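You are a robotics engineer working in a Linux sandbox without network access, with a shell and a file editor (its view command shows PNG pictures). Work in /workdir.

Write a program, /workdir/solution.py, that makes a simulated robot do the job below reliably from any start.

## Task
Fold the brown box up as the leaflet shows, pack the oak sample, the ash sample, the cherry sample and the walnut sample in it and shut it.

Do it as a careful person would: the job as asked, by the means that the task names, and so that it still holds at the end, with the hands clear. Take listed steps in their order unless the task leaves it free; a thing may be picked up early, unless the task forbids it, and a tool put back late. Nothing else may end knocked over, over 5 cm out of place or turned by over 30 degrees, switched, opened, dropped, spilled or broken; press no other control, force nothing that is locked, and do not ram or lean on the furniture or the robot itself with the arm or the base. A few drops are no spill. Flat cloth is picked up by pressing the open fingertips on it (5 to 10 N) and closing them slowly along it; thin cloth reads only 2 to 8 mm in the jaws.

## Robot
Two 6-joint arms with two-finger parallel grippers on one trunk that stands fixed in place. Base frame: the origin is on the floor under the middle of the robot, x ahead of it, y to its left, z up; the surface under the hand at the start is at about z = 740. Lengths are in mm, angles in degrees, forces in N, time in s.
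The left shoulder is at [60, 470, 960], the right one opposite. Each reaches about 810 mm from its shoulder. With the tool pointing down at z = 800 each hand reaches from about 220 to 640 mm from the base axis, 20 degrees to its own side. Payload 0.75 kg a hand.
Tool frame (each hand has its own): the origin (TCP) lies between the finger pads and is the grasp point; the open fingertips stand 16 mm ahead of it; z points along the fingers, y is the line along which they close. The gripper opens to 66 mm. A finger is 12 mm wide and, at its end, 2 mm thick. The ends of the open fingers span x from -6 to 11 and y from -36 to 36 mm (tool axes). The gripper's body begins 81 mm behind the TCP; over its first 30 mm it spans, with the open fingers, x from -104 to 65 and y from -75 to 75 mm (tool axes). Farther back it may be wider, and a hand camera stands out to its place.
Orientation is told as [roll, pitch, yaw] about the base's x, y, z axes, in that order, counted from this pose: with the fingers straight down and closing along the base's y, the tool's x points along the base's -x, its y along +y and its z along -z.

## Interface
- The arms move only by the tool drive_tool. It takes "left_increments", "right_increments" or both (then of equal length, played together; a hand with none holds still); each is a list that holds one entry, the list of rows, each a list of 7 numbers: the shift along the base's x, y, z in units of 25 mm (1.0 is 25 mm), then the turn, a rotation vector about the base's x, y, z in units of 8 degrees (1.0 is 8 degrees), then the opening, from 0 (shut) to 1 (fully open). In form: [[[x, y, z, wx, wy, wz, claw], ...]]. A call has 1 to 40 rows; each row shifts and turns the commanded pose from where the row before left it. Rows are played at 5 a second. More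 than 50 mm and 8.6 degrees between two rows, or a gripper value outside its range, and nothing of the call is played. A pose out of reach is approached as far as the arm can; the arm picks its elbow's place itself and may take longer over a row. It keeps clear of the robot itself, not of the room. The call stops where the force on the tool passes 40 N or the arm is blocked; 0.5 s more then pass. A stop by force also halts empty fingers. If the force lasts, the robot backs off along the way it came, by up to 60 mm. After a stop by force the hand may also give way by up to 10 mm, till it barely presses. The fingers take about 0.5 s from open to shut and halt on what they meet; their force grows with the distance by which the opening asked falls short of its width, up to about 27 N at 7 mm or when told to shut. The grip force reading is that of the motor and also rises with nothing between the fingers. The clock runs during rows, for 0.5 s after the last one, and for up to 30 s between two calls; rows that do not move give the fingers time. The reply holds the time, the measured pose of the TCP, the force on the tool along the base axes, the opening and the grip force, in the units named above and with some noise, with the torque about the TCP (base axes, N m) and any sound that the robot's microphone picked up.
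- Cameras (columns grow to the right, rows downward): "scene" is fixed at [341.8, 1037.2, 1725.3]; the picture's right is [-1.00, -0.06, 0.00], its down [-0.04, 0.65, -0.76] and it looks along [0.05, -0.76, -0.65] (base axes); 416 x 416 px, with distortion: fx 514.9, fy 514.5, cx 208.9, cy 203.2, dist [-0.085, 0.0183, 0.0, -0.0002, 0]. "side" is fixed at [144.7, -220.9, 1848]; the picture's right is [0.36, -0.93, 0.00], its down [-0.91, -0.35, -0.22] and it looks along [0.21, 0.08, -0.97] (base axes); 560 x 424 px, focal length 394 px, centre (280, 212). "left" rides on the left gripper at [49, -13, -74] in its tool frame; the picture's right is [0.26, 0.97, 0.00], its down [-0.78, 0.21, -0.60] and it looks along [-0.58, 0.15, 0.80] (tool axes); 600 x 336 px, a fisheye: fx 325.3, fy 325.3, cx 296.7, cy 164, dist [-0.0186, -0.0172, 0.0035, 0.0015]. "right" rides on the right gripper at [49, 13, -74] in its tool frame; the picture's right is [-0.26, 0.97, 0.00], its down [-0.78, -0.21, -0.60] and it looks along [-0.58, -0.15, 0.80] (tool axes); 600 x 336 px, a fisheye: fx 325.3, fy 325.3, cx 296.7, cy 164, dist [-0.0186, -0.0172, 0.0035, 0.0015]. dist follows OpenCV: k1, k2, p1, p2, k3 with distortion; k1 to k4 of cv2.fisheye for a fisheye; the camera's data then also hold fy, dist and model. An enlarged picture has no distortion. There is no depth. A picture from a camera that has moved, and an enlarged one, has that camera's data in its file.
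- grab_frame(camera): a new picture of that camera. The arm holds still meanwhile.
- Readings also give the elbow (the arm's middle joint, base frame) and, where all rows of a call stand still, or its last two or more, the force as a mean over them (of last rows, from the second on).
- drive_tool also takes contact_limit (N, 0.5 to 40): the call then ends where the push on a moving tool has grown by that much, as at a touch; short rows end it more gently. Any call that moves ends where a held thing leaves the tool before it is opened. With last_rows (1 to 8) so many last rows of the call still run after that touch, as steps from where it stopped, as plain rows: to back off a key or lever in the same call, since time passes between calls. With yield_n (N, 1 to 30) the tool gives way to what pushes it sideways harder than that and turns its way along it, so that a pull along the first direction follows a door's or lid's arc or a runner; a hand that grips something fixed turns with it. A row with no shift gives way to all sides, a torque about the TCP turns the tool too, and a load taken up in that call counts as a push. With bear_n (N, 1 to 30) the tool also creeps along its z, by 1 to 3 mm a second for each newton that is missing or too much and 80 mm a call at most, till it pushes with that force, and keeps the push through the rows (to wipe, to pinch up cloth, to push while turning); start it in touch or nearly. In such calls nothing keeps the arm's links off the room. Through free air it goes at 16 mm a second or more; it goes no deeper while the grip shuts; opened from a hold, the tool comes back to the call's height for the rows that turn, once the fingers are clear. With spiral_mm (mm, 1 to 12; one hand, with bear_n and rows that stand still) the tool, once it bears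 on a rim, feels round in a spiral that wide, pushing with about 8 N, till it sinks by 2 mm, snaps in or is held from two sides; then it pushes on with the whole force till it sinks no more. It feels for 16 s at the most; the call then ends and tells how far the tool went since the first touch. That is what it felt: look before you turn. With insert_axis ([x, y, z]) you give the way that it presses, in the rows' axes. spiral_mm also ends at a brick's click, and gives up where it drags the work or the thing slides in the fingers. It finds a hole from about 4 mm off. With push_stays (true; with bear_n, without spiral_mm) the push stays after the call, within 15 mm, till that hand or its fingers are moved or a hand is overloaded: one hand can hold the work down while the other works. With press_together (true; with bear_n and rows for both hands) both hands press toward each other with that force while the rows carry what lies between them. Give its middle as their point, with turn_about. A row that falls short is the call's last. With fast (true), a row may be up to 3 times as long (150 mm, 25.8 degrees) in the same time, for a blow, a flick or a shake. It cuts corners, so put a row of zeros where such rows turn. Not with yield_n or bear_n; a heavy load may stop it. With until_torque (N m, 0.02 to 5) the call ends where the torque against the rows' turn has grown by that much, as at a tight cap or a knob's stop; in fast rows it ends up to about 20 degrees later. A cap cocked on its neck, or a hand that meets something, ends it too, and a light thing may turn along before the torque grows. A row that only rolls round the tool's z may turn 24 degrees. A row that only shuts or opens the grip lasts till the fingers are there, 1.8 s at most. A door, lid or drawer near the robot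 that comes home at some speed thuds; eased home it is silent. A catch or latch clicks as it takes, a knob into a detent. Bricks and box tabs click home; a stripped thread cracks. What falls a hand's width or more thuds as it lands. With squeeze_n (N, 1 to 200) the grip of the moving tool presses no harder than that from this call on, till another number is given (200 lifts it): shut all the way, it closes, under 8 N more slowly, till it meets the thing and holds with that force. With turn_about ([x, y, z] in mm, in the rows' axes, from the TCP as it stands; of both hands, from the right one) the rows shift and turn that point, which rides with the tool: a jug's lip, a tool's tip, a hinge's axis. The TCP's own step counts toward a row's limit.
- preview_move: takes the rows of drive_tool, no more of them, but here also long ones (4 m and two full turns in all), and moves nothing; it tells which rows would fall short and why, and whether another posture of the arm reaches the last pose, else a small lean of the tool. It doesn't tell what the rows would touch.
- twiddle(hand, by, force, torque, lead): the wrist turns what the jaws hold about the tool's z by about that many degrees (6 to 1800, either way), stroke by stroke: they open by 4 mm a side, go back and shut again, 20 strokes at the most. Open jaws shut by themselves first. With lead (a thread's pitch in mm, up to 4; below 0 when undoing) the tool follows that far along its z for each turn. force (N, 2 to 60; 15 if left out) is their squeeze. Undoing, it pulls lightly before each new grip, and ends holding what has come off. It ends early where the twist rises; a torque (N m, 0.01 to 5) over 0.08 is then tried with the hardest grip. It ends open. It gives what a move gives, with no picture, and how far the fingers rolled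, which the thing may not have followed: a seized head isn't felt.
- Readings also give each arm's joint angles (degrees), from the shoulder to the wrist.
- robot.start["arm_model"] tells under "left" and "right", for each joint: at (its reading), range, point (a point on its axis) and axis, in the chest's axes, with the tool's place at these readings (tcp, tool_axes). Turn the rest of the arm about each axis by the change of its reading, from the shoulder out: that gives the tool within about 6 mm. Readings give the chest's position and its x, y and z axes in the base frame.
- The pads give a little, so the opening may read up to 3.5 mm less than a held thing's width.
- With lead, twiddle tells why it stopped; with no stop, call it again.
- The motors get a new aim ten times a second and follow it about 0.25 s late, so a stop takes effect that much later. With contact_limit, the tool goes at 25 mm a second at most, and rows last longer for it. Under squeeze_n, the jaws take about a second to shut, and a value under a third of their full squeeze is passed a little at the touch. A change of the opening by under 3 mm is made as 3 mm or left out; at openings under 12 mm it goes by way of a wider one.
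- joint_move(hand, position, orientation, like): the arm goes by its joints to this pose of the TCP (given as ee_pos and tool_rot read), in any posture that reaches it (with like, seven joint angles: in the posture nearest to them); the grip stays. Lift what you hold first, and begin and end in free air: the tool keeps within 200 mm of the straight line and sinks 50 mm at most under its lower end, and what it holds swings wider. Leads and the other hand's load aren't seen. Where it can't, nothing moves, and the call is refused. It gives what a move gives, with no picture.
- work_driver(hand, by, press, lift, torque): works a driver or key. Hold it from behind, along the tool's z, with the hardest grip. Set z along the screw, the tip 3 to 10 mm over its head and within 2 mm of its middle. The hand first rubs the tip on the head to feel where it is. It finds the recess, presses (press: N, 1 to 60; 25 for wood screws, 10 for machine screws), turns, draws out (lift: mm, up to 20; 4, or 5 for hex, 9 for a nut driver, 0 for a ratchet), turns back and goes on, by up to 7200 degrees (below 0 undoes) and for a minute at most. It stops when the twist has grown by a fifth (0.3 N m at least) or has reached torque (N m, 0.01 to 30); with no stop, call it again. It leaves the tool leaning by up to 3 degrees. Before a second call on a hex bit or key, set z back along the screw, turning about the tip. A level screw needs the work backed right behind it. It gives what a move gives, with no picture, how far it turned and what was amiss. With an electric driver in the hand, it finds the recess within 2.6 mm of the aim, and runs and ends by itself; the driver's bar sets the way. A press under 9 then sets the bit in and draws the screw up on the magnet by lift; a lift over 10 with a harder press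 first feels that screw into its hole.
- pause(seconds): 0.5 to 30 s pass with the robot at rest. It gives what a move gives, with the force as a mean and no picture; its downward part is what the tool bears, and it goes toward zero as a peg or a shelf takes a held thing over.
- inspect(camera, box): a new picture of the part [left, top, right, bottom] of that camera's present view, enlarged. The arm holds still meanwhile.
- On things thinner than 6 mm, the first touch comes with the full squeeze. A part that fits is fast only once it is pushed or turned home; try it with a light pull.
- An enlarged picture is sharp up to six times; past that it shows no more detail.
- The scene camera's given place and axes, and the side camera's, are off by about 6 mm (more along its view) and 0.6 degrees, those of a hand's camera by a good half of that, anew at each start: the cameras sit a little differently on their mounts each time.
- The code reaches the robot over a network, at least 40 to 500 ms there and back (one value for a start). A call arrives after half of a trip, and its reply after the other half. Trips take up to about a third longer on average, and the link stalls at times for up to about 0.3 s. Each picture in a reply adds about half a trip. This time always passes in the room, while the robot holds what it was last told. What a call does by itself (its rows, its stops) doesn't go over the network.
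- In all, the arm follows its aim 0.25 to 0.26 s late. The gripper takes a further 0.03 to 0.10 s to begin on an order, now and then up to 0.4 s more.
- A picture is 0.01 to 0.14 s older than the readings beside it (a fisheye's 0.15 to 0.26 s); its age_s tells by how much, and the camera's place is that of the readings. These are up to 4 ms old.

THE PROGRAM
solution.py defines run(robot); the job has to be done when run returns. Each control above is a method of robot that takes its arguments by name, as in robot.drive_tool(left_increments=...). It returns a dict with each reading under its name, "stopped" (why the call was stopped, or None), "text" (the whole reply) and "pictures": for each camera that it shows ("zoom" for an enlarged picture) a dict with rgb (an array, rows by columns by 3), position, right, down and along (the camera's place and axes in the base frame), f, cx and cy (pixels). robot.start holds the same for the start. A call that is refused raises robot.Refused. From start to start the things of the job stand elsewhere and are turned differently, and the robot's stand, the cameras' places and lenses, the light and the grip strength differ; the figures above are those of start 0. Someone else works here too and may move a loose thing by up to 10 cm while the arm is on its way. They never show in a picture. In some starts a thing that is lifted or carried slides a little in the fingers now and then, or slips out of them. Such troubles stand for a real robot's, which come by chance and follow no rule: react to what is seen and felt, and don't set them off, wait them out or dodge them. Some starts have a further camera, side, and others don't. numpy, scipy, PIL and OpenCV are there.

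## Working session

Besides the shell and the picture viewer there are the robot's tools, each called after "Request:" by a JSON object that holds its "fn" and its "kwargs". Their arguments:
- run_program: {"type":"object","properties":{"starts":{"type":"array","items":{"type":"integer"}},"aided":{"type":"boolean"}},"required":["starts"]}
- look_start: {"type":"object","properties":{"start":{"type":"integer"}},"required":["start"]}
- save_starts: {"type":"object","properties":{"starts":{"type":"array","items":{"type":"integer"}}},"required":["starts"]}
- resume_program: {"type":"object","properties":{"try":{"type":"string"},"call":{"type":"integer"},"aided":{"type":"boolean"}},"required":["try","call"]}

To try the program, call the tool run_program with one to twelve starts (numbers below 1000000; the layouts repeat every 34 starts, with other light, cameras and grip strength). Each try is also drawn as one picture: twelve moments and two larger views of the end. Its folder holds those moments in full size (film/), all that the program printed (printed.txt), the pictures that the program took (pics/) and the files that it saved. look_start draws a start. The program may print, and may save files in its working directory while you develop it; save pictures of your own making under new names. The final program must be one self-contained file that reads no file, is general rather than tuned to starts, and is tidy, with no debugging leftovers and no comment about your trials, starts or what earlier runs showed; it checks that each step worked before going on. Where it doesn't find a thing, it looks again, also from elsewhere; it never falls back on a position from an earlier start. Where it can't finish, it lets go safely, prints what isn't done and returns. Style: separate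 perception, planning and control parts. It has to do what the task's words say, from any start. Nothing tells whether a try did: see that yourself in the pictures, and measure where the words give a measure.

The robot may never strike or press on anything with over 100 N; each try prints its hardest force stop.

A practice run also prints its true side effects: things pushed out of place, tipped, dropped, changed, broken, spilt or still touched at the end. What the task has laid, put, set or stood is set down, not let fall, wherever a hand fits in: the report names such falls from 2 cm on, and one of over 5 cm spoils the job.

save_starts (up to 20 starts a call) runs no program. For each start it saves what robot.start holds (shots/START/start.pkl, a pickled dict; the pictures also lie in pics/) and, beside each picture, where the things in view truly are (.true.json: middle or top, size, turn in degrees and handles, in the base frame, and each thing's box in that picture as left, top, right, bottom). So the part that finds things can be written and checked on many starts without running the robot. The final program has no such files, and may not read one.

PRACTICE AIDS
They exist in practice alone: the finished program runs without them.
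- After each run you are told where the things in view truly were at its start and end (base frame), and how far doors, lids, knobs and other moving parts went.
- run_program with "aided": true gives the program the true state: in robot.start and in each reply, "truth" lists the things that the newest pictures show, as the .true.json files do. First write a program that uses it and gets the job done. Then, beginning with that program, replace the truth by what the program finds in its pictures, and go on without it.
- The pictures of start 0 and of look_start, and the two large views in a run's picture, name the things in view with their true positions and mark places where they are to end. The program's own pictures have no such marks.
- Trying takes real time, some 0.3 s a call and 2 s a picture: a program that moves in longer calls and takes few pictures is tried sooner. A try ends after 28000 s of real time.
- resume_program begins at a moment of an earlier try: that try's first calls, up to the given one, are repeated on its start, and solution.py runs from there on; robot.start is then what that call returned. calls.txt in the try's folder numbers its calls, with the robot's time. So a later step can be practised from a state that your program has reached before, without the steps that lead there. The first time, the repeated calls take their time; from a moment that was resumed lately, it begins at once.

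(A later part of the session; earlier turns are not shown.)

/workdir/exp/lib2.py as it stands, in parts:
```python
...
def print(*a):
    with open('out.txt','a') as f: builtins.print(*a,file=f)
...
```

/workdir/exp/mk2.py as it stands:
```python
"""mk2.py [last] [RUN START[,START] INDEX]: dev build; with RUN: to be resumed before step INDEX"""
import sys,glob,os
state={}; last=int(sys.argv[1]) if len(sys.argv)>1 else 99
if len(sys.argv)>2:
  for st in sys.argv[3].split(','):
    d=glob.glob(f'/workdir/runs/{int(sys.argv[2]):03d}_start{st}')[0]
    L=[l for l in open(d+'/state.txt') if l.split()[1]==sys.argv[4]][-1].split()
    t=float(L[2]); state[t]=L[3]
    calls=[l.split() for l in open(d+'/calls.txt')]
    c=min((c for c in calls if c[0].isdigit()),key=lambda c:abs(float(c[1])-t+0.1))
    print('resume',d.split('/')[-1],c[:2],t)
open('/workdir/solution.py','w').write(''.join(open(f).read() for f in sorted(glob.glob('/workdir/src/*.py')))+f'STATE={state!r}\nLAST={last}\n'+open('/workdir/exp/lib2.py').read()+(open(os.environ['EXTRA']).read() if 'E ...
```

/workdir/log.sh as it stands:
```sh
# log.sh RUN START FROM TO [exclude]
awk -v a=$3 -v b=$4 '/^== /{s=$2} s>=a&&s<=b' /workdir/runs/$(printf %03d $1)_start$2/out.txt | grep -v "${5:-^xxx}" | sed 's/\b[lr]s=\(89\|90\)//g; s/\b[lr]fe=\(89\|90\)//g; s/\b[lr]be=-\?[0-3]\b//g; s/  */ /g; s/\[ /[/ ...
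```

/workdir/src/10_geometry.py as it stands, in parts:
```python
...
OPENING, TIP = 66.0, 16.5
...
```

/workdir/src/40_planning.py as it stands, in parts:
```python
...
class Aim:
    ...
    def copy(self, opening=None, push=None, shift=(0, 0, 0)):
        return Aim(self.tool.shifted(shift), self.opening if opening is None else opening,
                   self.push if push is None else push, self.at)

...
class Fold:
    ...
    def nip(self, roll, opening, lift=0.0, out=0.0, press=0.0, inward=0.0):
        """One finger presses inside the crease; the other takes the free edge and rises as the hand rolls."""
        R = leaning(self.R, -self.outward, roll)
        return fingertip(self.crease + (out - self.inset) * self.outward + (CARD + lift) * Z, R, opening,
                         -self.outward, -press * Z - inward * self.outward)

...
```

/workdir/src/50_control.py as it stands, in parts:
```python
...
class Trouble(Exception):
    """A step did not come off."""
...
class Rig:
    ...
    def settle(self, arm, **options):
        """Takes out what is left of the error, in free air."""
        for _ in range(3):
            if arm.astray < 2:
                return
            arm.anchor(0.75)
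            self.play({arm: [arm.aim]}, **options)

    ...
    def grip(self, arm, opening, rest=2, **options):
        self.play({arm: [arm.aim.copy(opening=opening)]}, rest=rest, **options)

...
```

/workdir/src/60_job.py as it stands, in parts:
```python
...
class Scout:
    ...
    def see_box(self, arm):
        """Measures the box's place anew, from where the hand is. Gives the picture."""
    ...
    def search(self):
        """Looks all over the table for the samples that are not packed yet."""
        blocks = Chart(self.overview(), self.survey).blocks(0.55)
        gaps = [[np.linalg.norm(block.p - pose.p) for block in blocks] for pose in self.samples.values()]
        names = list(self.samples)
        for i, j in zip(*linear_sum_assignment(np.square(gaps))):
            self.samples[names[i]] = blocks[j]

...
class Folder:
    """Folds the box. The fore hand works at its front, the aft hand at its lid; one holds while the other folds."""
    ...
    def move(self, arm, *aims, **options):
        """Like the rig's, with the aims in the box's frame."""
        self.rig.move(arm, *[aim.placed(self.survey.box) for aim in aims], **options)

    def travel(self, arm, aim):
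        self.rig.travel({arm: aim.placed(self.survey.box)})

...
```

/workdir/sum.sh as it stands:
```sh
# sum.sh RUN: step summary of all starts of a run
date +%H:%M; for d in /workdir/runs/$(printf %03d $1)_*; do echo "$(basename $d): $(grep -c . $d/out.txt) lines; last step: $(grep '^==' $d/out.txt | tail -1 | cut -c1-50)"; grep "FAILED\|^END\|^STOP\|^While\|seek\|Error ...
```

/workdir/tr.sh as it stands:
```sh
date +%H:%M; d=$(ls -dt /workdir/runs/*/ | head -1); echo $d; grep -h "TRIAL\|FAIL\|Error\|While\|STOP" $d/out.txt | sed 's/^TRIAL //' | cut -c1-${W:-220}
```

```bash
cd /workdir && ./sum.sh 65 | grep -v "^END" | cut -c1-150; ./log.sh 65 583100 8 9 | head -70 | cut -c1-120
```

```text
17:50
065_start255240: 446 lines; last step: == 21 shutting the box real 1074 
  seek [397 -86] -2 was [397. -66.   2.] | 
STOP stopped in row 3 (right hand): the held thing left the tool; the commanded pose is now the measured one []
065_start330749: 292 lines; last step: == 9 rolling the front wall over real 515 
  seek [387 -66] -10 was [397. -66.   2.] | 
While rolling the front wall over: the front stays at only 50 degrees.
STOP stopped in row 5 (right hand): the force on the tool passed its limit at 40 N (the readings are from after the stop); the commanded pose is now t
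While rolling the front wall over: stopped in row 5 (right hand): the force on the tool passed its limit at 40 N (the readings are from after the stop
STOP stopped in row 3 (right hand): the held thing left the tool; the commanded pose is now the measured one []
STOP stopped in row 3 (right hand): the held thing left the tool; the commanded pose is now the measured one []
STOP stopped in row 3 (right hand): the held thing left the tool; the commanded pose is now the measured one []
While rolling the front wall over: the front stays at only 50 degrees.
FAILED 9 rolling the front wall over
065_start331996: 419 lines; last step: == 21 shutting the box real 1059 
065_start387778: 288 lines; last step: == 9 rolling the front wall over real 506 
STOP stopped in row 3 (right hand): the held thing left the tool; the commanded pose is now the measured one []
STOP stopped in row 3 (right hand): the held thing left the tool; the commanded pose is now the measured one []
While rolling the front wall over: the front stays at only 50 degrees.
STOP stopped in row 3 (right hand): the held thing left the tool; the commanded pose is now the measured one []
While rolling the front wall over: the front stays at only 50 degrees.
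STOP stopped in row 3 (right hand): the held thing left the tool; the commanded pose is now the measured one []
STOP stopped in row 4 (left hand): the force on the tool passed its limit at 42 N (the readings are from after the stop); the commanded pose is now th
While rolling the front wall over: stopped in row 4 (left hand): the force on the tool passed its limit at 42 N (the readings are from after the stop)
FAILED 9 rolling the front wall over
065_start472271: 233 lines; last step: == 4 raising the near side real 325 
  seek [437 -66] 10 was [397. -66.   2.] | 
While raising the near side: the side- stays at only 44 degrees.
While raising the near side: the side- stays at only 46 degrees.
While raising the near side: the side- stays at only 32 degrees.
FAILED 4 raising the near side
065_start503852: 280 lines; last step: == 9 rolling the front wall over real 516 
  seek [397 -66] -6 was [397. -66.   2.] | 
While rolling the front wall over: the front stays at only 50 degrees.
While rolling the front wall over: the front stays at only 45 degrees.
STOP stopped in row 7 (right hand): the held thing left the tool; the commanded pose is now the measured one []
STOP stopped in row 3 (right hand): the held thing left the tool; the commanded pose is now the measured one []
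STOP stopped in row 3 (right hand): the held thing left the tool; the commanded pose is now the measured one []
While rolling the front wall over: the front stays at only 40 degrees.
FAILED 9 rolling the front wall over
065_start504597: 289 lines; last step: == 9 rolling the front wall over real 519 
  seek [407 -66] -2 was [397. -66.   2.] | 
STOP stopped in row 11 (right hand): the held thing left the tool; the commanded pose is now the measured one []
While rolling the front wall over: the front stays at only 35 degrees.
STOP stopped in row 4 (right hand): the held thing left the tool; the commanded pose is now the measured one []
While rolling the front wall over: the front stays at only 35 degrees.
STOP stopped in row 5 (left hand): the force on the tool passed its limit at 46 N (the readings are from after the stop); the commanded pose is now th
While rolling the front wall over: stopped in row 5 (left hand): the force on the tool passed its limit at 46 N (the readings are from after the stop)
FAILED 9 rolling the front wall over
065_start520952: 286 lines; last step: == 9 rolling the front wall over real 505 
While rolling the front wall over: the front stays at only 50 degrees.
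STOP stopped in row 3 (right hand): the held thing left the tool; the commanded pose is now the measured one []
While rolling the front wall over: the front stays at only 50 degrees.
While rolling the front wall over: the front stays at only 45 degrees.
FAILED 9 rolling the front wall over
065_start583100: 279 lines; last step: == 9 rolling the front wall over real 464 
While rolling the front wall over: the front stays at only 50 degrees.
STOP stopped in row 3 (right hand): the held thing left the tool; the commanded pose is now the measured one []
While rolling the front wall over: the front stays at only 50 degrees.
While rolling the front wall over: the front stays at only 45 degrees.
FAILED 9 rolling the front wall over
065_start599255: 290 lines; last step: == 9 rolling the front wall over real 476 
STOP stopped in row 3 (right hand): the held thing left the tool; the commanded pose is now the measured one []
While rolling the front wall over: the front stays at only 55 degrees.
While rolling the front wall over: the front stays at only 50 degrees.
STOP stopped in row 7 (right hand): the held thing left the tool; the commanded pose is now the measured one []
While rolling the front wall over: the front stays at only 30 degrees.
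FAILED 9 rolling the front wall over
065_start624349: 440 lines; last step: == 21 shutting the box real 1132 
  seek [427 -76] 14 was [397. -66.   2.] | 
065_start951287: 446 lines; last step: == 21 shutting the box real 1146 
  seek [407 -56] 10 was [397. -66.   2.] | 
== 8 curling the inner wall real 390 
279 nip<curl_front R[-1 -141 41] e[-1 3 -2] F[-0 -0 1] w59 
 missing right 0.000 | 
 see right True [50. 72. 0.2 0.3] [394. -66.8 2.8] [-0.4 -0. -0.3] 
282 nip<curl_front R[-2 -144 7] e[-2 -1 0] F[-0 -1 1] w59 
282 settle<nip R[-1 -144 6] e[-1 -0 -1] F[-3 -2 2] w59 
284 nip<curl_front R[-3 -137 1] e[-3 -2 -2] F[-5 -13 10] w60 
286 nip<curl_front R[-4 -137 0] e[-4 -1 -3] F[2 -10 27] w60 
291 grip<nip R[-4 -137 0] e[-4 -1 -3] F[2 -10 29] w59 
299 nip<curl_front R[-4 -135 -0] e[-4 1 -3] F[-4 -15 27] w56 
302 nip<curl_front R[1 -138 4] e[1 -2 -1] F[2 1 -3] w66 
306 curl_front<attempt R[1 -202 -0] e[1 -11 -0] F[-10 -14 17] w66 
310 curl_front<attempt R[-2 -156 68] e[-2 2 -1] F[1 -2 -4] w66 
312 curl_front<attempt R[1 -208 24] e[1 0 -2] F[5 2 -3] w66 
313 lift<curl_front R[-0 -209 69] e[-0 -1 -1] F[-1 1 -3] w66 
317 curl_front<attempt R[0 -207 22] e[0 1 -2] F[1 1 2] w20 
321 curl_front<attempt R[-2 -146 69] e[-2 2 -1] F[-3 -5 4] w31 
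323 curl_front<attempt R[-2 -115 69] e[-2 -1 -2] F[-5 -7 4] w50 
325 curl_front<attempt R[-2 -124 53] e[-2 3 -2] F[1 -2 4] w50 
327 curl_front<attempt R[-3 -119 46] e[-3 -1 -4] F[-3 -5 4] w50 
329 curl_front<attempt R[-2 -115 40] e[-2 -1 -4] F[-3 -5 3] w50 
331 curl_front<attempt R[0 -154 53] e[0 1 0] F[5 3 -2] w50 
333 lift<curl_front R[-1 -155 126] e[-1 -1 -2] F[-0 1 -3] w50 
 fitting [{'top': 60}, {'top': 62}] | 
== 9 rolling the front wall over real 464 
337 roll_front<attempt R[1 -177 81] e[1 -2 -3] F[-0 0 2] w65 
339 roll_front<attempt R[-1 -147 8] e[-1 3 1] F[-4 -2 2] w65 
340 settle<roll_front R[2 -149 7] e[2 0 1] F[-2 -1 1] w65 
341 settle<roll_front R[0 -150 6] e[0 -0 -1] F[2 -0 -1] w65 
344 roll_front<attempt R[-2 -122 26] e[-2 2 -1] F[1 -0 -5] w65 
345 roll_front<attempt R[-2 -112 35] e[-2 -0 -2] F[-2 -4 -5] w66 
346 roll_front<attempt R[-2 -102 40] e[-2 0 -2] F[-1 -4 -5] w66 
348 roll_front<attempt R[-2 -95 42] e[-2 1 0] F[-3 -4 -1] w65 
348 roll_front<attempt R[1 -95 39] e[1 -2 -1] F[-1 -3 3] w60 
351 roll_front<attempt R[0 -95 40] e[0 -2 1] F[-2 -3 -1] w54 
354 roll_front<attempt R[-3 -97 34] e[-3 -4 -5] F[-2 -3 4] w48 
356 roll_front<attempt R[-5 -99 33] e[-5 -6 -7] F[-6 -5 6] w46 
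357 roll_front<attempt R[-5 -97 29] e[-5 -4 -5] F[-3 -3 6] w43 
359 roll_front<attempt R[-4 -94 25] e[-4 -1 -1] F[0 1 8] w41 
361 roll_front<attempt R[-4 -91 18] e[-4 3 1] F[-1 1 9] w35 
362 roll_front<attempt R[-3 -92 16] e[-3 1 3] F[-0 -0 2] w19 
364 pinch_roll<roll_front R[-5 -82 12] e[-5 -1 1] F[-7 -6 5] w26 
366 pinch_roll<roll_front R[-4 -88 13] e[-4 -0 2] F[-3 -1 3] w12 
369 pinch_roll<roll_front R[-3 -88 12] e[-3 0 -0] F[3 4 -1] w10 
373 pinch_roll<roll_front R[-4 -90 10] e[-4 -1 -1] F[-7 -7 26] w9 
375 pinch_roll<roll_front R[-3 -86 11] e[-3 -2 -0] F[-7 -8 2] w17 
377 grip<pinch_roll R[-2 -82 11] e[-2 2 -0] F[-2 -2 1] w35 
378 lift<pinch_roll R[-2 -83 71] e[-2 1 -0] F[-0 -0 -4] w33 
380 roll_front<attempt R[-58 -108 122] e[-2 2 1] F[4 4 -1] w66 
 fitting [{'front': 50, 'top': 60, 'inner': 50}, {'front': 50, 'top': 60, 'inner': 50}] margin -11696 | 
While rolling the front wall over: the front stays at only 50 degrees.
382 let_go<attempt L[1 72 4] e[3 -4 1] F[0 -0 3] w65 
384 lift<let_go L[-2 74 89] e[0 -1 -4] F[1 -1 -2] w66 
385 let_go<attempt R[-56 -113 119] e[-0 -3 -2] F[-4 -3 0] w66 
386 lift<let_go R[-55 -112 129] e[1 -2 -2] F[-0 -0 -3] w66 
391 recover<attempt L[28 485 128] e[-1 -1 -2] F[5 -0 -1] w66 R[-11 -354 129] e[1 -1 -1] F[4 -0 -1] w66 
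395 find_box<lay_out L[-46 267 166] e[-2 0 -2] F[-3 2 1] w66 R[-68 -162 222] e[-1 -0 -1] F[-4 -3 -1] w66 
 missing left 0.000 | 
 missing right 0.000 | 
 see left True [192. 341. 0.2 0.8] [391.8 -66.2 2.9] [-2.2 0.5 0.1] 
 see right True [223. 395. 0.1 1.6] [392.2 -65.1 2.9] [0.4 1.1 -0. ] 
395 hold<hold_floor 
400 hold<hold_floor L[4 72 28] e[4 0 3] F[-4 3 3] w50 
401 hold<hold_floor L[0 71 8] e[0 -1 2] F[-2 2 3] w50 
402 settle<hold L[-2 71 5] e[-2 -1 -1] F[-3 3 2] w50 
403 settle<hold L[-0 71 5] e[-0 -1 -1] F[-0 -0 1] w50 
404 hold<hold_floor L[-0 72 3] e[-0 -0 0] F[-4 4 27] w49 
408 roll_front<attempt R[1 -159 112] e[1 -1 0] F[1 0 2] w66 
410 roll_front<attempt R[-1 -133 36] e[-1 0 2] F[-4 -2 2] w66 
411 settle<roll_front R[-0 -133 35] e[-0 1 0] F[-3 -1 1] w66 
```

```bash
cd /workdir && W=130 ./log.sh 59 26433 8 8 | sed 's/[lr]be=-\?[0-9]*//g; s/[lr]fe=[0-9]*//g; s/[lr]s=[0-9]*//g'; diff <(cat src_bak_run59/*.py) <(cat src/*.py)
```

```text
== 8 curling the inner wall real 364 oak[516, 359, 750]167/0 ash[361, -427, 750]-108/0 che[410, 370, 750]164/0 wal[464, -467, 750]
278 nip<curl_front R[-3 -141 41] e[-3 3 -2] F[0 -1 3] w60     B(-5,-5,-1) 
 missing right 0.000 | 
 see right True [50. 71. 0.1 0.6] [397.9 -68.1 4.1] [-1.2 0.2 -0.1] B(-3,-6,-1)
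280 nip<curl_front R[2 -142 7] e[2 1 0] F[1 0 3] w60     B(-3,-6,-1) 
282 nip<curl_front R[-0 -138 3] e[-0 -2 -0] F[-5 -12 13] w58     B(-3,-6,-1) 
284 nip<curl_front R[-0 -138 3] e[-0 -1 -0] F[-1 -9 31] w59     B(-3,-6,-1) 
289 nip<curl_front R[-0 -138 3] e[-0 -1 -0] F[0 -8 32] w59     B(-3,-6,-1) 
292 nip<curl_front R[-0 -136 2] e[-0 0 -1] F[-3 -10 26] w58 iw=3 wt=4     B(-3,-6,-1) 
295 nip<curl_front R[-1 -136 2] e[-1 1 -1] F[-3 -9 26] w56 iw=23 wt=17     B(-3,-6,-1) 
298 nip<curl_front R[0 -135 6] e[0 1 1] F[4 2 -2] w66 iw=5 wt=2     B(-3,-6,-1) 
303 curl_front<attempt R[2 -201 1] e[2 -10 1] F[-11 -14 16] w66 iw=5 wt=2     B(-3,-6,-1) 
306 curl_front<attempt R[-0 -157 70] e[-0 1 1] F[1 -2 -2] w66 iw=14 wt=11 fw=36      B(-3,-6,-1) 
308 curl_front<attempt R[0 -207 27] e[0 1 1] F[4 1 -3] w66 iw=8 wt=4 fw=14      B(-3,-6,-1) 
310 lift<curl_front R[-0 -208 70] e[-0 1 -0] F[-0 1 -3] w66 iw=8 wt=4     fw=14  B(-3,-6,-1) 
313 curl_front<attempt R[-2 -207 22] e[-2 1 -1] F[-1 1 1] w20 iw=8 wt=4   fw=14    B(-3,-6,-1) 
314 settle<curl_front R[-0 -208 22] e[-0 0 -1] F[2 0 -2] w20 iw=8 wt=4   fw=14    B(-3,-6,-1) 
318 curl_front<attempt R[-0 -147 72] e[-0 1 2] F[-4 -7 4] w30 iw=24 wt=22 fw=38      B(-3,-6,-1) 
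321 curl_front<attempt R[-0 -116 72] e[-0 -1 1] F[-3 -5 2] w50 iw=29 wt=49 fw=41      B(-3,-6,-1) 
323 curl_front<attempt R[-0 -124 55] e[-0 3 0] F[1 0 5] w50 iw=29 wt=73 fw=19      B(-3,-6,-1) 
324 curl_front<attempt R[-0 -117 49] e[-0 1 0] F[-4 -5 4] w50 iw=28 wt=87 fw=18      B(-3,-6,-1) 
326 curl_front<attempt R[-0 -113 44] e[-0 1 0] F[-4 -4 4] w50 iw=26 wt=98 fw=18      B(-3,-6,-1) 
329 curl_front<attempt R[2 -155 56] e[2 -0 3] F[2 2 -3] w50 iw=14 wt=53 fw=18      B(-3,-6,-1) 
330 lift<curl_front R[2 -155 130] e[2 -0 1] F[0 0 -2] w50   iw=14   wt=50 fw=18  B(-3,-6,-1) 
 fitting [{'top': 58}, {'top': 60}] |   iw=14   wt=50 fw=18 
264c264,265
<     return (blueness(colour) > np.interp(colour[..., 2], (180, 250), (0.13, 0.06))) & (colour[..., 2] > 40)
---
>     blue = colour[..., 2]
>     return (blueness(colour) > np.interp(blue, (40, 100, 170, 250), (0.33, 0.24, 0.14, 0.06))) & (blue > 40)
372a374
> # With a larger share of table in the box's place, the box is not where it is thought to be.
854c856
<     return Fold("side" + TAG[side], vec(side * FLOOR_X, y, 0), side * X, 50.5, 176, upright(Y), stiff_from=134)
---
>     return Fold("side" + TAG[side], vec(side * FLOOR_X, y, 0), side * X, 50.5, 176, upright(Y), 13, stiff_from=134)
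858c860
<     return Fold("wing" + TAG[side], vec(side * 82, 245, 0), side * X, 42.2, 161, upright(-Y))
---
>     return Fold("wing" + TAG[side], vec(side * 82, 245, 0), side * X, 42.2, 161, upright(-Y), 15)
1347a1350,1351
>         if not arm.loaded:
>             raise Slipped("a sample slipped from the fingers")
1398a1403
>         rig.look(arm.hand)
1483c1488
<         way, gain = np.inf, 1.0
---
>         last, gain = None, 1.0
1491,1493c1496,1500
<             way, before = distance(box, place), way
<             gain = min(gain / max(1 - way / before, 0.3), 1 + 50 / way)
<             frames = [between(box, place, gain * t) for t in (0, *eased(2.1 + gain * way / 13))]
---
>             way = vec(*(place.p - box.p)[:2], 3 * wrap(place.yaw - box.yaw))
>             if last is not None:
>                 gain = np.clip(gain / max(1 - way @ last / (last @ last), 0.3), 1, 1 + 50 / np.linalg.norm(way))
>             last = way
>             frames = [between(box, place, gain * t) for t in (0, *eased(2.1 + gain * distance(box, place) / 13))]
1502c1509
<         for _ in range(4):
---
>         for squeeze in (13, 16, 12, 18):
1508,1513c1515,1520
<             self.move(arm, fold.nip(level, fold.span, press=22, inward=5), rest=0)
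<             self.move(arm, fold.nip(level, fold.span, press=22, inward=5).copy(opening=fold.width - 10), rest=0, squeeze_n=10)
<             for rolls, speed in (((level, 3), 0.2), (np.linspace(3, top, 6), 0.8)):
<                 width = max(arm.width + 2, fold.width)
<                 self.move(arm, *[fold.nip(roll, width, press=22, inward=5).copy(opening=fold.width - 10) for roll in rolls],
<                           speed=speed, rest=2)
---
>             press = np.clip(41 - np.linalg.norm(arm.force), 14, 22)
>             self.move(arm, fold.nip(level, fold.span, press=press, inward=8), rest=0)
>             rig.grip(arm, fold.width - 10, rest=0, squeeze_n=squeeze)
>             width = max(arm.width + 2, fold.width)
>             self.move(arm, *[fold.nip(roll, width, press=press, inward=8).copy(opening=fold.width - 10)
>                              for roll in np.linspace(level, top, 7)], speed=0.3, rest=2)
```

```bash
cd /workdir; python3 exp/mk2.py 9 65 583100,504597,520952,599255 8
```

```text
resume 065_start583100 ['132', '274.8'] 274.8
resume 065_start504597 ['130', '300.5'] 300.5
resume 065_start520952 ['145', '300.7'] 300.7
resume 065_start599255 ['134', '282.5'] 282.5
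```

Request:
{"fn": "resume_program", "kwargs": {"try": "065_start583100", "call": 132, "aided": true}}

```text
start 583100: the program ran to its end; ended at 503 s after 118 calls; force stops 1, the hardest at 46 N; side effects: none; picture: runs/066_start583100/film.png
truly, at the start (base frame, mm): brown box middle [342.0, -49.0, 741.0], turned 9.0 degrees; oak sample middle [439.0, 334.0, 750.0], turned 92.0 degrees; brown box inside top [342.0, -47.0, 743.0], turned 9.0 degrees; ash sample middle [270.0, -350.0, 750.0], turned 50.0 degrees; cherry sample middle [660.0, 391.0, 750.0], turned 11.0 degrees; walnut sample middle [548.0, -415.0, 750.0], turned -151.0 degrees; brown box back wall middle [325.0, 66.0, 741.0], turned to -0.0 degrees (shut 90.0, open 0.0); brown box lid middle [308.0, 177.0, 741.0], turned to 0.0 degrees (shut 90.0, open 0.0); brown box right back ear middle [435.0, 83.0, 741.0], turned to 0.0 degrees (shut 90.0, open 0.0); brown box right lid wing middle [407.0, 195.0, 741.0], turned to 0.0 degrees (shut 90.0, open 0.0); brown box left back ear middle [214.0, 49.0, 741.0], turned to 0.0 degrees (shut 90.0, open 0.0); brown box left lid wing middle [207.0, 164.0, 741.0], turned to 0.0 degrees (shut 90.0, open 0.0); brown box front wall middle [360.0, -164.0, 741.0], turned to -0.0 degrees (shut 90.0, open 0.0); brown box wall top middle [364.0, -192.0, 741.0], turned to -0.0 degrees (shut 90.0, open 0.0); brown box left front ear middle [250.0, -182.0, 741.0], turned to -0.0 degrees (shut 90.0, open 0.0); brown box inner wall middle [369.0, -220.0, 741.0], turned to 0.0 degrees (shut 90.0, open 0.0)
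truly, at the end (base frame, mm): brown box middle [406.0, -48.0, 741.0], turned 4.0 degrees; oak sample middle [445.0, 373.0, 750.0], turned 166.0 degrees; brown box inside top [406.0, -46.0, 743.0], turned 4.0 degrees; ash sample middle [276.0, -385.0, 750.0], turned 49.0 degrees; cherry sample middle [660.0, 391.0, 750.0], turned 11.0 degrees; walnut sample middle [548.0, -415.0, 750.0], turned -151.0 degrees; brown box inner wall middle [413.0, -147.0, 796.0], turned to 74.7 degrees (shut 90.0, open 0.0); brown box back wall middle [399.0, 69.0, 742.0], turned to 0.0 degrees (shut 90.0, open 0.0); brown box wall top middle [414.0, -170.0, 784.0], turned to 34.6 degrees (shut 90.0, open 0.0); brown box left front ear middle [353.0, -142.0, 768.0], turned to 84.8 degrees (shut 90.0, open 0.0); brown box left back ear middle [305.0, 62.0, 766.0], turned to -12.7 degrees (shut 90.0, open 0.0); brown box right back ear middle [492.0, 74.0, 766.0], turned to -12.1 degrees (shut 90.0, open 0.0); brown box front wall middle [413.0, -155.0, 761.0], turned to 51.5 degrees (shut 90.0, open 0.0); brown box left side middle [319.0, -53.0, 767.0], turned to 86.8 degrees (shut 90.0, open 0.0); brown box right side middle [494.0, -42.0, 767.0], turned to 86.4 degrees (shut 90.0, open 0.0); brown box right front ear middle [471.0, -134.0, 768.0], turned to 86.8 degrees (shut 90.0, open 0.0)
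truly, parts that move: brown box back wall turns from 90 (shut) to 0 (open) degrees: -0 at the start, -0.1 to 0.9 on the way, 0 at the end; brown box lid turns from 90 (shut) to 0 (open) degrees: 0 at the start, -0.6 to 0.1 on the way, -0.2 at the end; brown box right back ear turns from 90 (shut) to 0 (open) degrees: 0 at the start, -28.8 to 0.1 on the way, -12.1 at the end; brown box right lid wing turns from 90 (shut) to 0 (open) degrees: 0 at the start, 0 to 0.3 on the way, 0.2 at the end; brown box left back ear turns from 90 (shut) to 0 (open) degrees: 0 at the start, -29.5 to 0.2 on the way, -12.7 at the end; brown box left lid wing turns from 90 (shut) to 0 (open) degrees: 0 at the start, 0 to 0.3 on the way, 0.2 at the end; brown box front wall turns from 90 (shut) to 0 (open) degrees: -0 at the start, -0.3 to 90.7 on the way, 51.5 at the end; brown box wall top turns from 90 (shut) to 0 (open) degrees: -0 at the start, -0 to 62.1 on the way, 34.6 at the end
```

```bash
cd /workdir && cat > curl.sh <<'E'
# curl.sh RUN START [FROM TO]
W=200 ./log.sh $1 $2 ${3:-8} ${4:-8} "missing\|settle\|  see" | sed 's/[lr]be=-\?[0-9]*//g; s/[lr]s=[0-9]*//g; s/curl_front//; s/<attempt//; s/  */ /g' | cut -c1-${W2:-120}
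E
chmod +x curl.sh; ./curl.sh 66 583100 8 9 | head -36
```

```text
== 8 curling the inner wall real 1 oak[445, 373, 750]166/0 ash[276, -385, 750]49/0 che[660, 391, 750]11/0 wal[548, -415,
281 nip< R[-1 -141 42] e[-1 3 -1] F[0 -0 1] w59 lfe=83 rfe=87 B(6,-1,-0) 
283 nip< R[-2 -144 6] e[-2 -1 -1] F[-0 -1 1] w59 lfe=83 rfe=87 B(6,-1,0) 
285 nip< R[-3 -137 1] e[-3 -2 -2] F[-6 -12 11] w60 lfe=83 rfe=87 B(6,-1,0) 
287 nip< R[-4 -137 0] e[-4 -1 -3] F[2 -10 24] w60 lfe=83 rfe=87 B(6,-1,0) 
292 grip<nip R[-4 -137 0] e[-4 -1 -3] F[1 -12 26] w60 lfe=83 rfe=87 B(6,-1,0) 
300 nip< R[-4 -135 -0] e[-4 1 -3] F[-6 -15 28] w57 iw=29 wt=12 lfe=83 rfe=87 B(6,0,0) 
303 nip< R[2 -136 5] e[2 1 0] F[4 3 -2] w66 iw=9 rfe=87 lfe=83 B(6,0,0) 
308 R[1 -200 0] e[1 -9 0] F[-8 -14 15] w66 iw=9 lfe=83 rfe=87 B(6,-1,0) 
311 R[-2 -156 67] e[-2 2 -2] F[0 -2 -5] w66 iw=19 wt=8 fw=36 lfe=83 rfe=87 B(6,0,0) 
313 R[2 -208 24] e[2 1 -1] F[5 1 -4] w66 iw=11 wt=1 fw=14 lfe=83 rfe=87 B(6,0,0) 
315 lift< R[0 -209 70] e[0 -1 -1] F[-0 -0 -4] w66 iw=11 wt=1 fw=14 lfe=83 rfe=87 B(6,0,0) 
318 R[1 -206 23] e[1 1 -1] F[1 0 2] w20 iw=11 wt=1 fw=14 lfe=83 rfe=87 B(6,0,0) 
322 R[-2 -147 69] e[-2 1 -1] F[-5 -6 4] w31 iw=33 wt=16 fw=38 lfe=83 rfe=87 B(6,0,0) 
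324 R[-3 -113 69] e[-3 1 -1] F[-6 -6 4] w50 iw=60 wt=19 fw=46 lfe=83 rfe=87 B(6,0,0) 
326 R[-2 -124 53] e[-2 4 -1] F[1 -2 5] w50 iw=83 wt=19 fw=27 lfe=83 rfe=87 B(6,0,0) 
328 R[-2 -119 46] e[-2 -1 -3] F[-5 -6 4] w50 iw=99 wt=19 fw=26 lfe=83 rfe=87 B(6,0,0) 
330 R[-2 -114 41] e[-2 -0 -3] F[-4 -6 4] w50 iw=111 wt=19 fw=27 lfe=86 rfe=87 B(6,0,0) 
332 R[1 -154 54] e[1 1 1] F[4 3 -3] w50 iw=63 wt=8 fw=20 lfe=83 rfe=87 B(6,0,0) 
334 lift< R[-1 -154 126] e[-1 0 -2] F[-1 0 -3] w50 iw=58 wt=8 fw=20 lfe=83 B(6,0,0) 
 fitting [{'top': 60}, {'top': 62}] | iw=58 wt=8 fw=20 lfe=83
== 9 rolling the front wall over real 55 oak[445, 373, 750]166/0 ash[276, -385, 750]49/0 che[660, 391, 750]11/0 wal[548,
338 roll_front R[1 -177 81] e[1 -2 -3] F[-1 0 2] w65 iw=58 wt=8 fw=20 lfe=83 rfe=87 B(6,0,0) 
340 roll_front R[-1 -148 8] e[-1 2 2] F[-3 -2 3] w65 iw=58 wt=8 fw=20 lfe=83 rfe=87 B(6,0,0) 
344 roll_front R[-0 -122 26] e[-0 2 -0] F[-0 -2 -5] w65 iw=58 wt=8 fw=43 lfe=83 rfe=87 B(6,0,0) 
345 roll_front R[-0 -112 36] e[-0 0 -1] F[-1 -4 -6] w66 iw=58 wt=8 fw=61 lfe=85 rfe=87 B(6,-1,0/t1) 
347 roll_front R[-0 -101 40] e[-0 1 -1] F[0 -4 -5] w66 iw=58 wt=8 fw=78 lfe=88 rfe=88 B(6,-1,0) 
348 roll_front R[-1 -95 41] e[-1 1 -1] F[-2 -4 -1] w66 iw=58 wt=8 fw=88 B(6,0,0) 
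349 roll_front R[3 -94 40] e[3 -1 1] F[-1 -2 2] w60 iw=58 wt=8 fw=89 B(6,0,0) 
351 roll_front R[2 -95 41] e[2 -2 1] F[-1 -2 -2] w54 iw=71 wt=9 fw=87 B(6,0,0) 
354 roll_front R[-2 -96 35] e[-2 -3 -4] F[-4 -4 2] w48 iw=94 wt=13 fw=87 B(6,0,0) 
356 roll_front R[-3 -96 33] e[-3 -3 -6] F[-3 -3 3] w45 iw=104 wt=15 fw=87 B(6,0,0) 
357 roll_front R[-3 -95 28] e[-3 -2 -5] F[-3 -5 4] w42 iw=111 wt=16 fw=90 B(6,0,0) 
STOP stopped in row 3 (right hand): the held thing left the tool; the commanded pose is now the measured one []
361 roll_front R[-4 -94 21] e[-4 -1 -5] F[0 1 -0] w37 iw=124 fw=90 wt=15 B(5,2,0) 
STOP stopped in row 3 (right hand): the held thing left the tool; the commanded pose is now the measured one []
```

```bash
cd /workdir && cat > exp/curls.py <<'E'
"""iw/wt/fw through step 8"""
import sys,glob,re
for run in sys.argv[1:]:
  for d in sorted(glob.glob(f'/workdir/runs/{int(run):03d}_*')):
    t=open(d+'/out.txt').read()
    for part in re.findall(r'== 8 .*?(?=\n== |\nEND|\Z)',t,re.S):
        L=[l for l in part.split('\n') if re.match(r'\d+ (nip<curl|curl_front<|lift<curl)',l)]
        def g(l,k):
            m=re.search(r'\b'+k+r'=(-?\d+)',l); return m.group(1) if m else '0'
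        n=[l for l in L if 'nip<' in l]; c=[l for l in L if 'nip<' not in l]
        e=re.search(r'R?L?\[(.*?)\] e\[(.*?)\]',n[-2]); B=re.search(r'B\(.*?\)',n[-2])
        print(d.split('/')[-1][:3],d.split('start')[1].ljust(6),len(n),e.group(1).ljust(10),(B.group(0) if B else '').ljust(12),' '.join(f"{g(l,'iw')}/{g(l,'wt')}".ljust(5) for l in n[-2:]),'|',' '.join(f"{g(l,'iw')}/{g(l,'wt')}".ljust(5) for l in c[1:3]+c[5:10]+c[-1:]))
E
python3 exp/curls.py 58 59 66
```

```text
058 1075   8 -2 -139 1  B(-7,-8,-1)  24/15 6/2   | 15/9  8/3   26/24 29/51 29/73 28/87 26/98 13/51
058 11348  8 -4 -137 -0 B(-2,-1,-0)  22/17 5/3   | 14/12 8/5   23/24 27/53 26/73 26/88 24/98 12/51
058 116    8 -1 -136 2  B(-3,-6,-1)  23/16 6/2   | 15/11 8/4   24/23 28/55 27/74 26/90 24/100 13/52
058 170029 8 -1 -141 3  B(-3,-1,1)   22/15 5/1   | 14/8  8/1   25/29 27/58 27/78 25/93 24/103 12/54
058 1722   8 -2 -136 2  B(-1,-1,-0)  24/16 7/2   | 16/10 9/4   27/22 31/52 31/71 30/85 28/96 15/49
058 2641   8 -3 -136 1  B(1,-2,-0)   20/19 4/4   | 12/13 7/6   21/24 24/53 23/73 22/90 21/101 11/53
058 34028  8 -2 -135 1  B(2,1,1)     18/21 2/5   | 10/15 5/8   18/31 19/61 18/82 18/97 17/108 8/56 
058 3424   8 -3 -134 0  B(2,-0,-1)   21/19 5/4   | 14/14 8/7   22/26 25/53 25/73 23/88 22/99 11/51
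058 355    8 -1 -136 4  B(-6,-6,-0)  24/16 6/2   | 17/11 9/3   28/30 29/56 29/75 28/90 27/101 14/52
058 680030 8 0 -136 2   B(0,-3,-0)   21/19 4/4   | 13/13 7/6   22/23 24/49 24/73 22/89 21/101 11/53
058 6859   8 -3 -136 0  B(-0,-0,-1)  22/16 5/3   | 16/12 8/4   24/24 27/56 26/75 25/87 24/100 12/52
058 699    8 -5 -140 -1 B(0,-2,-0)   18/18 2/4   | 10/12 5/6   18/24 19/57 18/81 17/95 16/103 7/54 
059 102053 8 -1 -137 1  B(-0,-2,-0)  20/17 4/3   | 12/11 7/5   22/23 25/53 24/74 22/89 21/101 11/53
059 10565  8 -4 -137 -1 B(1,-1,-0)   18/20 3/4   | 10/14 5/7   18/25 21/54 20/73 19/88 18/99 8/52 
059 1154   8 -3 -139 1  B(-1,1,-1)   22/15 6/2   | 14/9  8/3   25/23 28/52 28/72 26/88 25/99 13/52
059 1731   8 -3 -134 0  B(2,1,-0)    20/20 4/4   | 13/15 7/7   21/26 23/55 23/75 22/89 21/100 10/52
059 2447   8 -3 -136 1  B(2,-1,-1)   23/16 6/2   | 15/10 9/4   25/23 29/52 29/72 27/86 26/98 13/52
059 26433  8 -1 -136 2  B(-3,-6,-1)  23/17 5/2   | 14/11 8/4   24/22 29/49 29/73 28/87 26/98 14/50
059 306021 8 0 -139 4   B(-8,-8,-1)  22/16 5/2   | 15/11 8/3   26/29 27/58 26/77 25/93 24/103 12/54
059 3071   8 -2 -135 2  B(-6,1,-0)   21/18 5/4   | 13/12 7/6   21/22 25/53 25/72 23/88 22/99 11/52
059 357    8 -4 -134 1  B(-6,0,-0)   23/17 6/2   | 15/11 8/4   25/23 29/53 28/73 27/87 26/98 13/51
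059 4440   8 -4 -136 -1 B(-2,-2,-0)  21/18 4/4   | 14/13 7/6   22/27 24/56 24/75 22/89 21/100 11/52
059 6827   8 -1 -138 2  B(4,-2,-0)   23/16 6/2   | 14/10 9/4   26/23 30/49 30/69 29/88 27/98 14/51
059 732    8 -3 -135 1  B(2,4,0)     21/18 5/3   | 14/12 8/6   23/25 25/52 25/74 24/90 22/102 11/54
066 583100 6 -4 -135 -0 B(6,0,0)     29/12 9/0   | 19/8  11/1  33/16 60/19 83/19 99/19 111/19 58/8 
```

```bash
cd /workdir && cat > exp/x3.py <<'E'

def _nip(self, arm, fold, top):
    S1,S2,MID,TOP=VAR
    rig, level = self.rig, -3.5
    self.travel(arm, fold.nip(level, fold.span, lift=40, out=7))
    for squeeze in (S1,S1):
        self.scout.see_box(arm)
        self.move(arm, fold.nip(level, fold.span, lift=4, out=7))
        rig.settle(arm)
        self.move(arm, fold.nip(level, fold.span, out=7, press=6),
                  fold.nip(level, fold.span, out=-1, press=6, inward=6), speed=0.6)
        press = np.clip(41 - np.linalg.norm(arm.force), 14, 22)
        self.move(arm, fold.nip(level, fold.span, press=press, inward=8), rest=0)
        rig.grip(arm, fold.width - 10, rest=0, squeeze_n=squeeze)
        for a,b,s in ((level,MID,squeeze),(MID,TOP,S2)):
            if a==b: continue
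            width = max(arm.width + 2, fold.width)
            self.move(arm, *[fold.nip(roll, width, press=press, inward=8).copy(opening=fold.width - 10)
                         for roll in np.linspace(a, b, 7)], speed=0.3, rest=2, squeeze_n=s)
        held = arm.width > fold.width - 4
        self.move(arm, fold.nip(top, OPENING, press=6), fold.nip(top / 2, OPENING, press=6),
                  fold.nip(0, OPENING, press=3), fold.nip(0, OPENING, lift=2), rest=0)
        if held:
            return
        self.move(arm, fold.nip(0, OPENING, lift=40, out=7))
    raise Trouble(f"the {fold.name} does not come off the table")
_nip.__name__='nip'; _nip.__code__=_nip.__code__.replace(co_name='nip')
Folder.nip=_nip
_n=int(open('/workdir/exp/count').read()); open('/workdir/exp/count','w').write(str(_n+1))
VAR=[(13,7,10,30),(9,9,-3.5,30),(7,7,-3.5,30)][_n%3]
print('TRIAL',VAR)
E
echo 0 > exp/count; EXTRA=exp/x3.py python3 exp/mk2.py 8 65 583100,504597,520952,599255 8
```

```text
resume 065_start583100 ['132', '274.8'] 274.8
resume 065_start504597 ['130', '300.5'] 300.5
resume 065_start520952 ['145', '300.7'] 300.7
resume 065_start599255 ['134', '282.5'] 282.5
```

Request:
{"fn": "resume_program", "kwargs": {"try": "065_start583100", "call": 132, "aided": true}}

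```text
start 583100: the program ran to its end; ended at 334 s after 24 calls; force stops 0; side effects: sample box is still touched; picture: runs/067_start583100/film.png
truly, at the start (base frame, mm): brown box middle [342.0, -49.0, 741.0], turned 9.0 degrees; oak sample middle [439.0, 334.0, 750.0], turned 92.0 degrees; brown box inside top [342.0, -47.0, 743.0], turned 9.0 degrees; ash sample middle [270.0, -350.0, 750.0], turned 50.0 degrees; cherry sample middle [660.0, 391.0, 750.0], turned 11.0 degrees; walnut sample middle [548.0, -415.0, 750.0], turned -151.0 degrees; brown box back wall middle [325.0, 66.0, 741.0], turned to -0.0 degrees (shut 90.0, open 0.0); brown box lid middle [308.0, 177.0, 741.0], turned to 0.0 degrees (shut 90.0, open 0.0); brown box right back ear middle [435.0, 83.0, 741.0], turned to 0.0 degrees (shut 90.0, open 0.0); brown box right lid wing middle [407.0, 195.0, 741.0], turned to 0.0 degrees (shut 90.0, open 0.0); brown box left back ear middle [214.0, 49.0, 741.0], turned to 0.0 degrees (shut 90.0, open 0.0); brown box left lid wing middle [207.0, 164.0, 741.0], turned to 0.0 degrees (shut 90.0, open 0.0); brown box front wall middle [360.0, -164.0, 741.0], turned to -0.0 degrees (shut 90.0, open 0.0); brown box wall top middle [364.0, -192.0, 741.0], turned to -0.0 degrees (shut 90.0, open 0.0); brown box left front ear middle [250.0, -182.0, 741.0], turned to -0.0 degrees (shut 90.0, open 0.0); brown box inner wall middle [369.0, -220.0, 741.0], turned to 0.0 degrees (shut 90.0, open 0.0)
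truly, at the end (base frame, mm): brown box middle [400.0, -67.0, 741.0], turned 3.0 degrees; oak sample middle [445.0, 373.0, 750.0], turned 166.0 degrees; brown box inside top [400.0, -65.0, 743.0], turned 3.0 degrees; ash sample middle [276.0, -385.0, 750.0], turned 49.0 degrees; cherry sample middle [660.0, 391.0, 750.0], turned 11.0 degrees; walnut sample middle [548.0, -415.0, 750.0], turned -151.0 degrees; brown box back wall middle [394.0, 50.0, 742.0], turned to 0.5 degrees (shut 90.0, open 0.0); brown box right back ear middle [487.0, 54.0, 766.0], turned to -12.2 degrees (shut 90.0, open 0.0); brown box left back ear middle [300.0, 43.0, 766.0], turned to -12.8 degrees (shut 90.0, open 0.0); brown box inner wall middle [409.0, -210.0, 789.0], turned to 13.9 degrees (shut 90.0, open 0.0); brown box right side middle [488.0, -61.0, 767.0], turned to 86.5 degrees (shut 90.0, open 0.0); brown box left side middle [313.0, -72.0, 767.0], turned to 86.8 degrees (shut 90.0, open 0.0); brown box wall top middle [408.0, -206.0, 761.0], turned to 51.5 degrees (shut 90.0, open 0.0); brown box front wall middle [407.0, -182.0, 750.0], turned to 19.2 degrees (shut 90.0, open 0.0); brown box lid middle [387.0, 161.0, 742.0], turned to -0.5 degrees (shut 90.0, open 0.0); brown box left front ear middle [347.0, -162.0, 768.0], turned to 82.9 degrees (shut 90.0, open 0.0)
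truly, parts that move: brown box back wall turns from 90 (shut) to 0 (open) degrees: -0 at the start, -0 to 0.5 on the way, 0.5 at the end; brown box lid turns from 90 (shut) to 0 (open) degrees: 0 at the start, -0.5 to 0 on the way, -0.5 at the end; brown box right back ear turns from 90 (shut) to 0 (open) degrees: 0 at the start, -12.2 to 0 on the way, -12.2 at the end; brown box right lid wing turns from 90 (shut) to 0 (open) degrees: 0 at the start, 0 to 0 on the way, 0 at the end; brown box left back ear turns from 90 (shut) to 0 (open) degrees: 0 at the start, -12.9 to 0 on the way, -12.8 at the end; brown box left lid wing turns from 90 (shut) to 0 (open) degrees: 0 at the start, 0 to 0 on the way, 0 at the end; brown box front wall turns from 90 (shut) to 0 (open) degrees: -0 at the start, -0.2 to 43.4 on the way, 19.2 at the end; brown box wall top turns from 90 (shut) to 0 (open) degrees: -0 at the start, -0 to 99.1 on the way, 51.5 at the end
```

```bash
cd /workdir && ./tr.sh; cat exp/count; python3 exp/curls.py 67
```

```text
18:01
/workdir/runs/067_start583100/
(13, 7, 10, 30)
1067 583100 7 -5 -136 -0 B(6,-1,0)    24/17 6/3   | 14/11 9/5   26/22 29/49 29/72 28/86 26/99 14/52
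```

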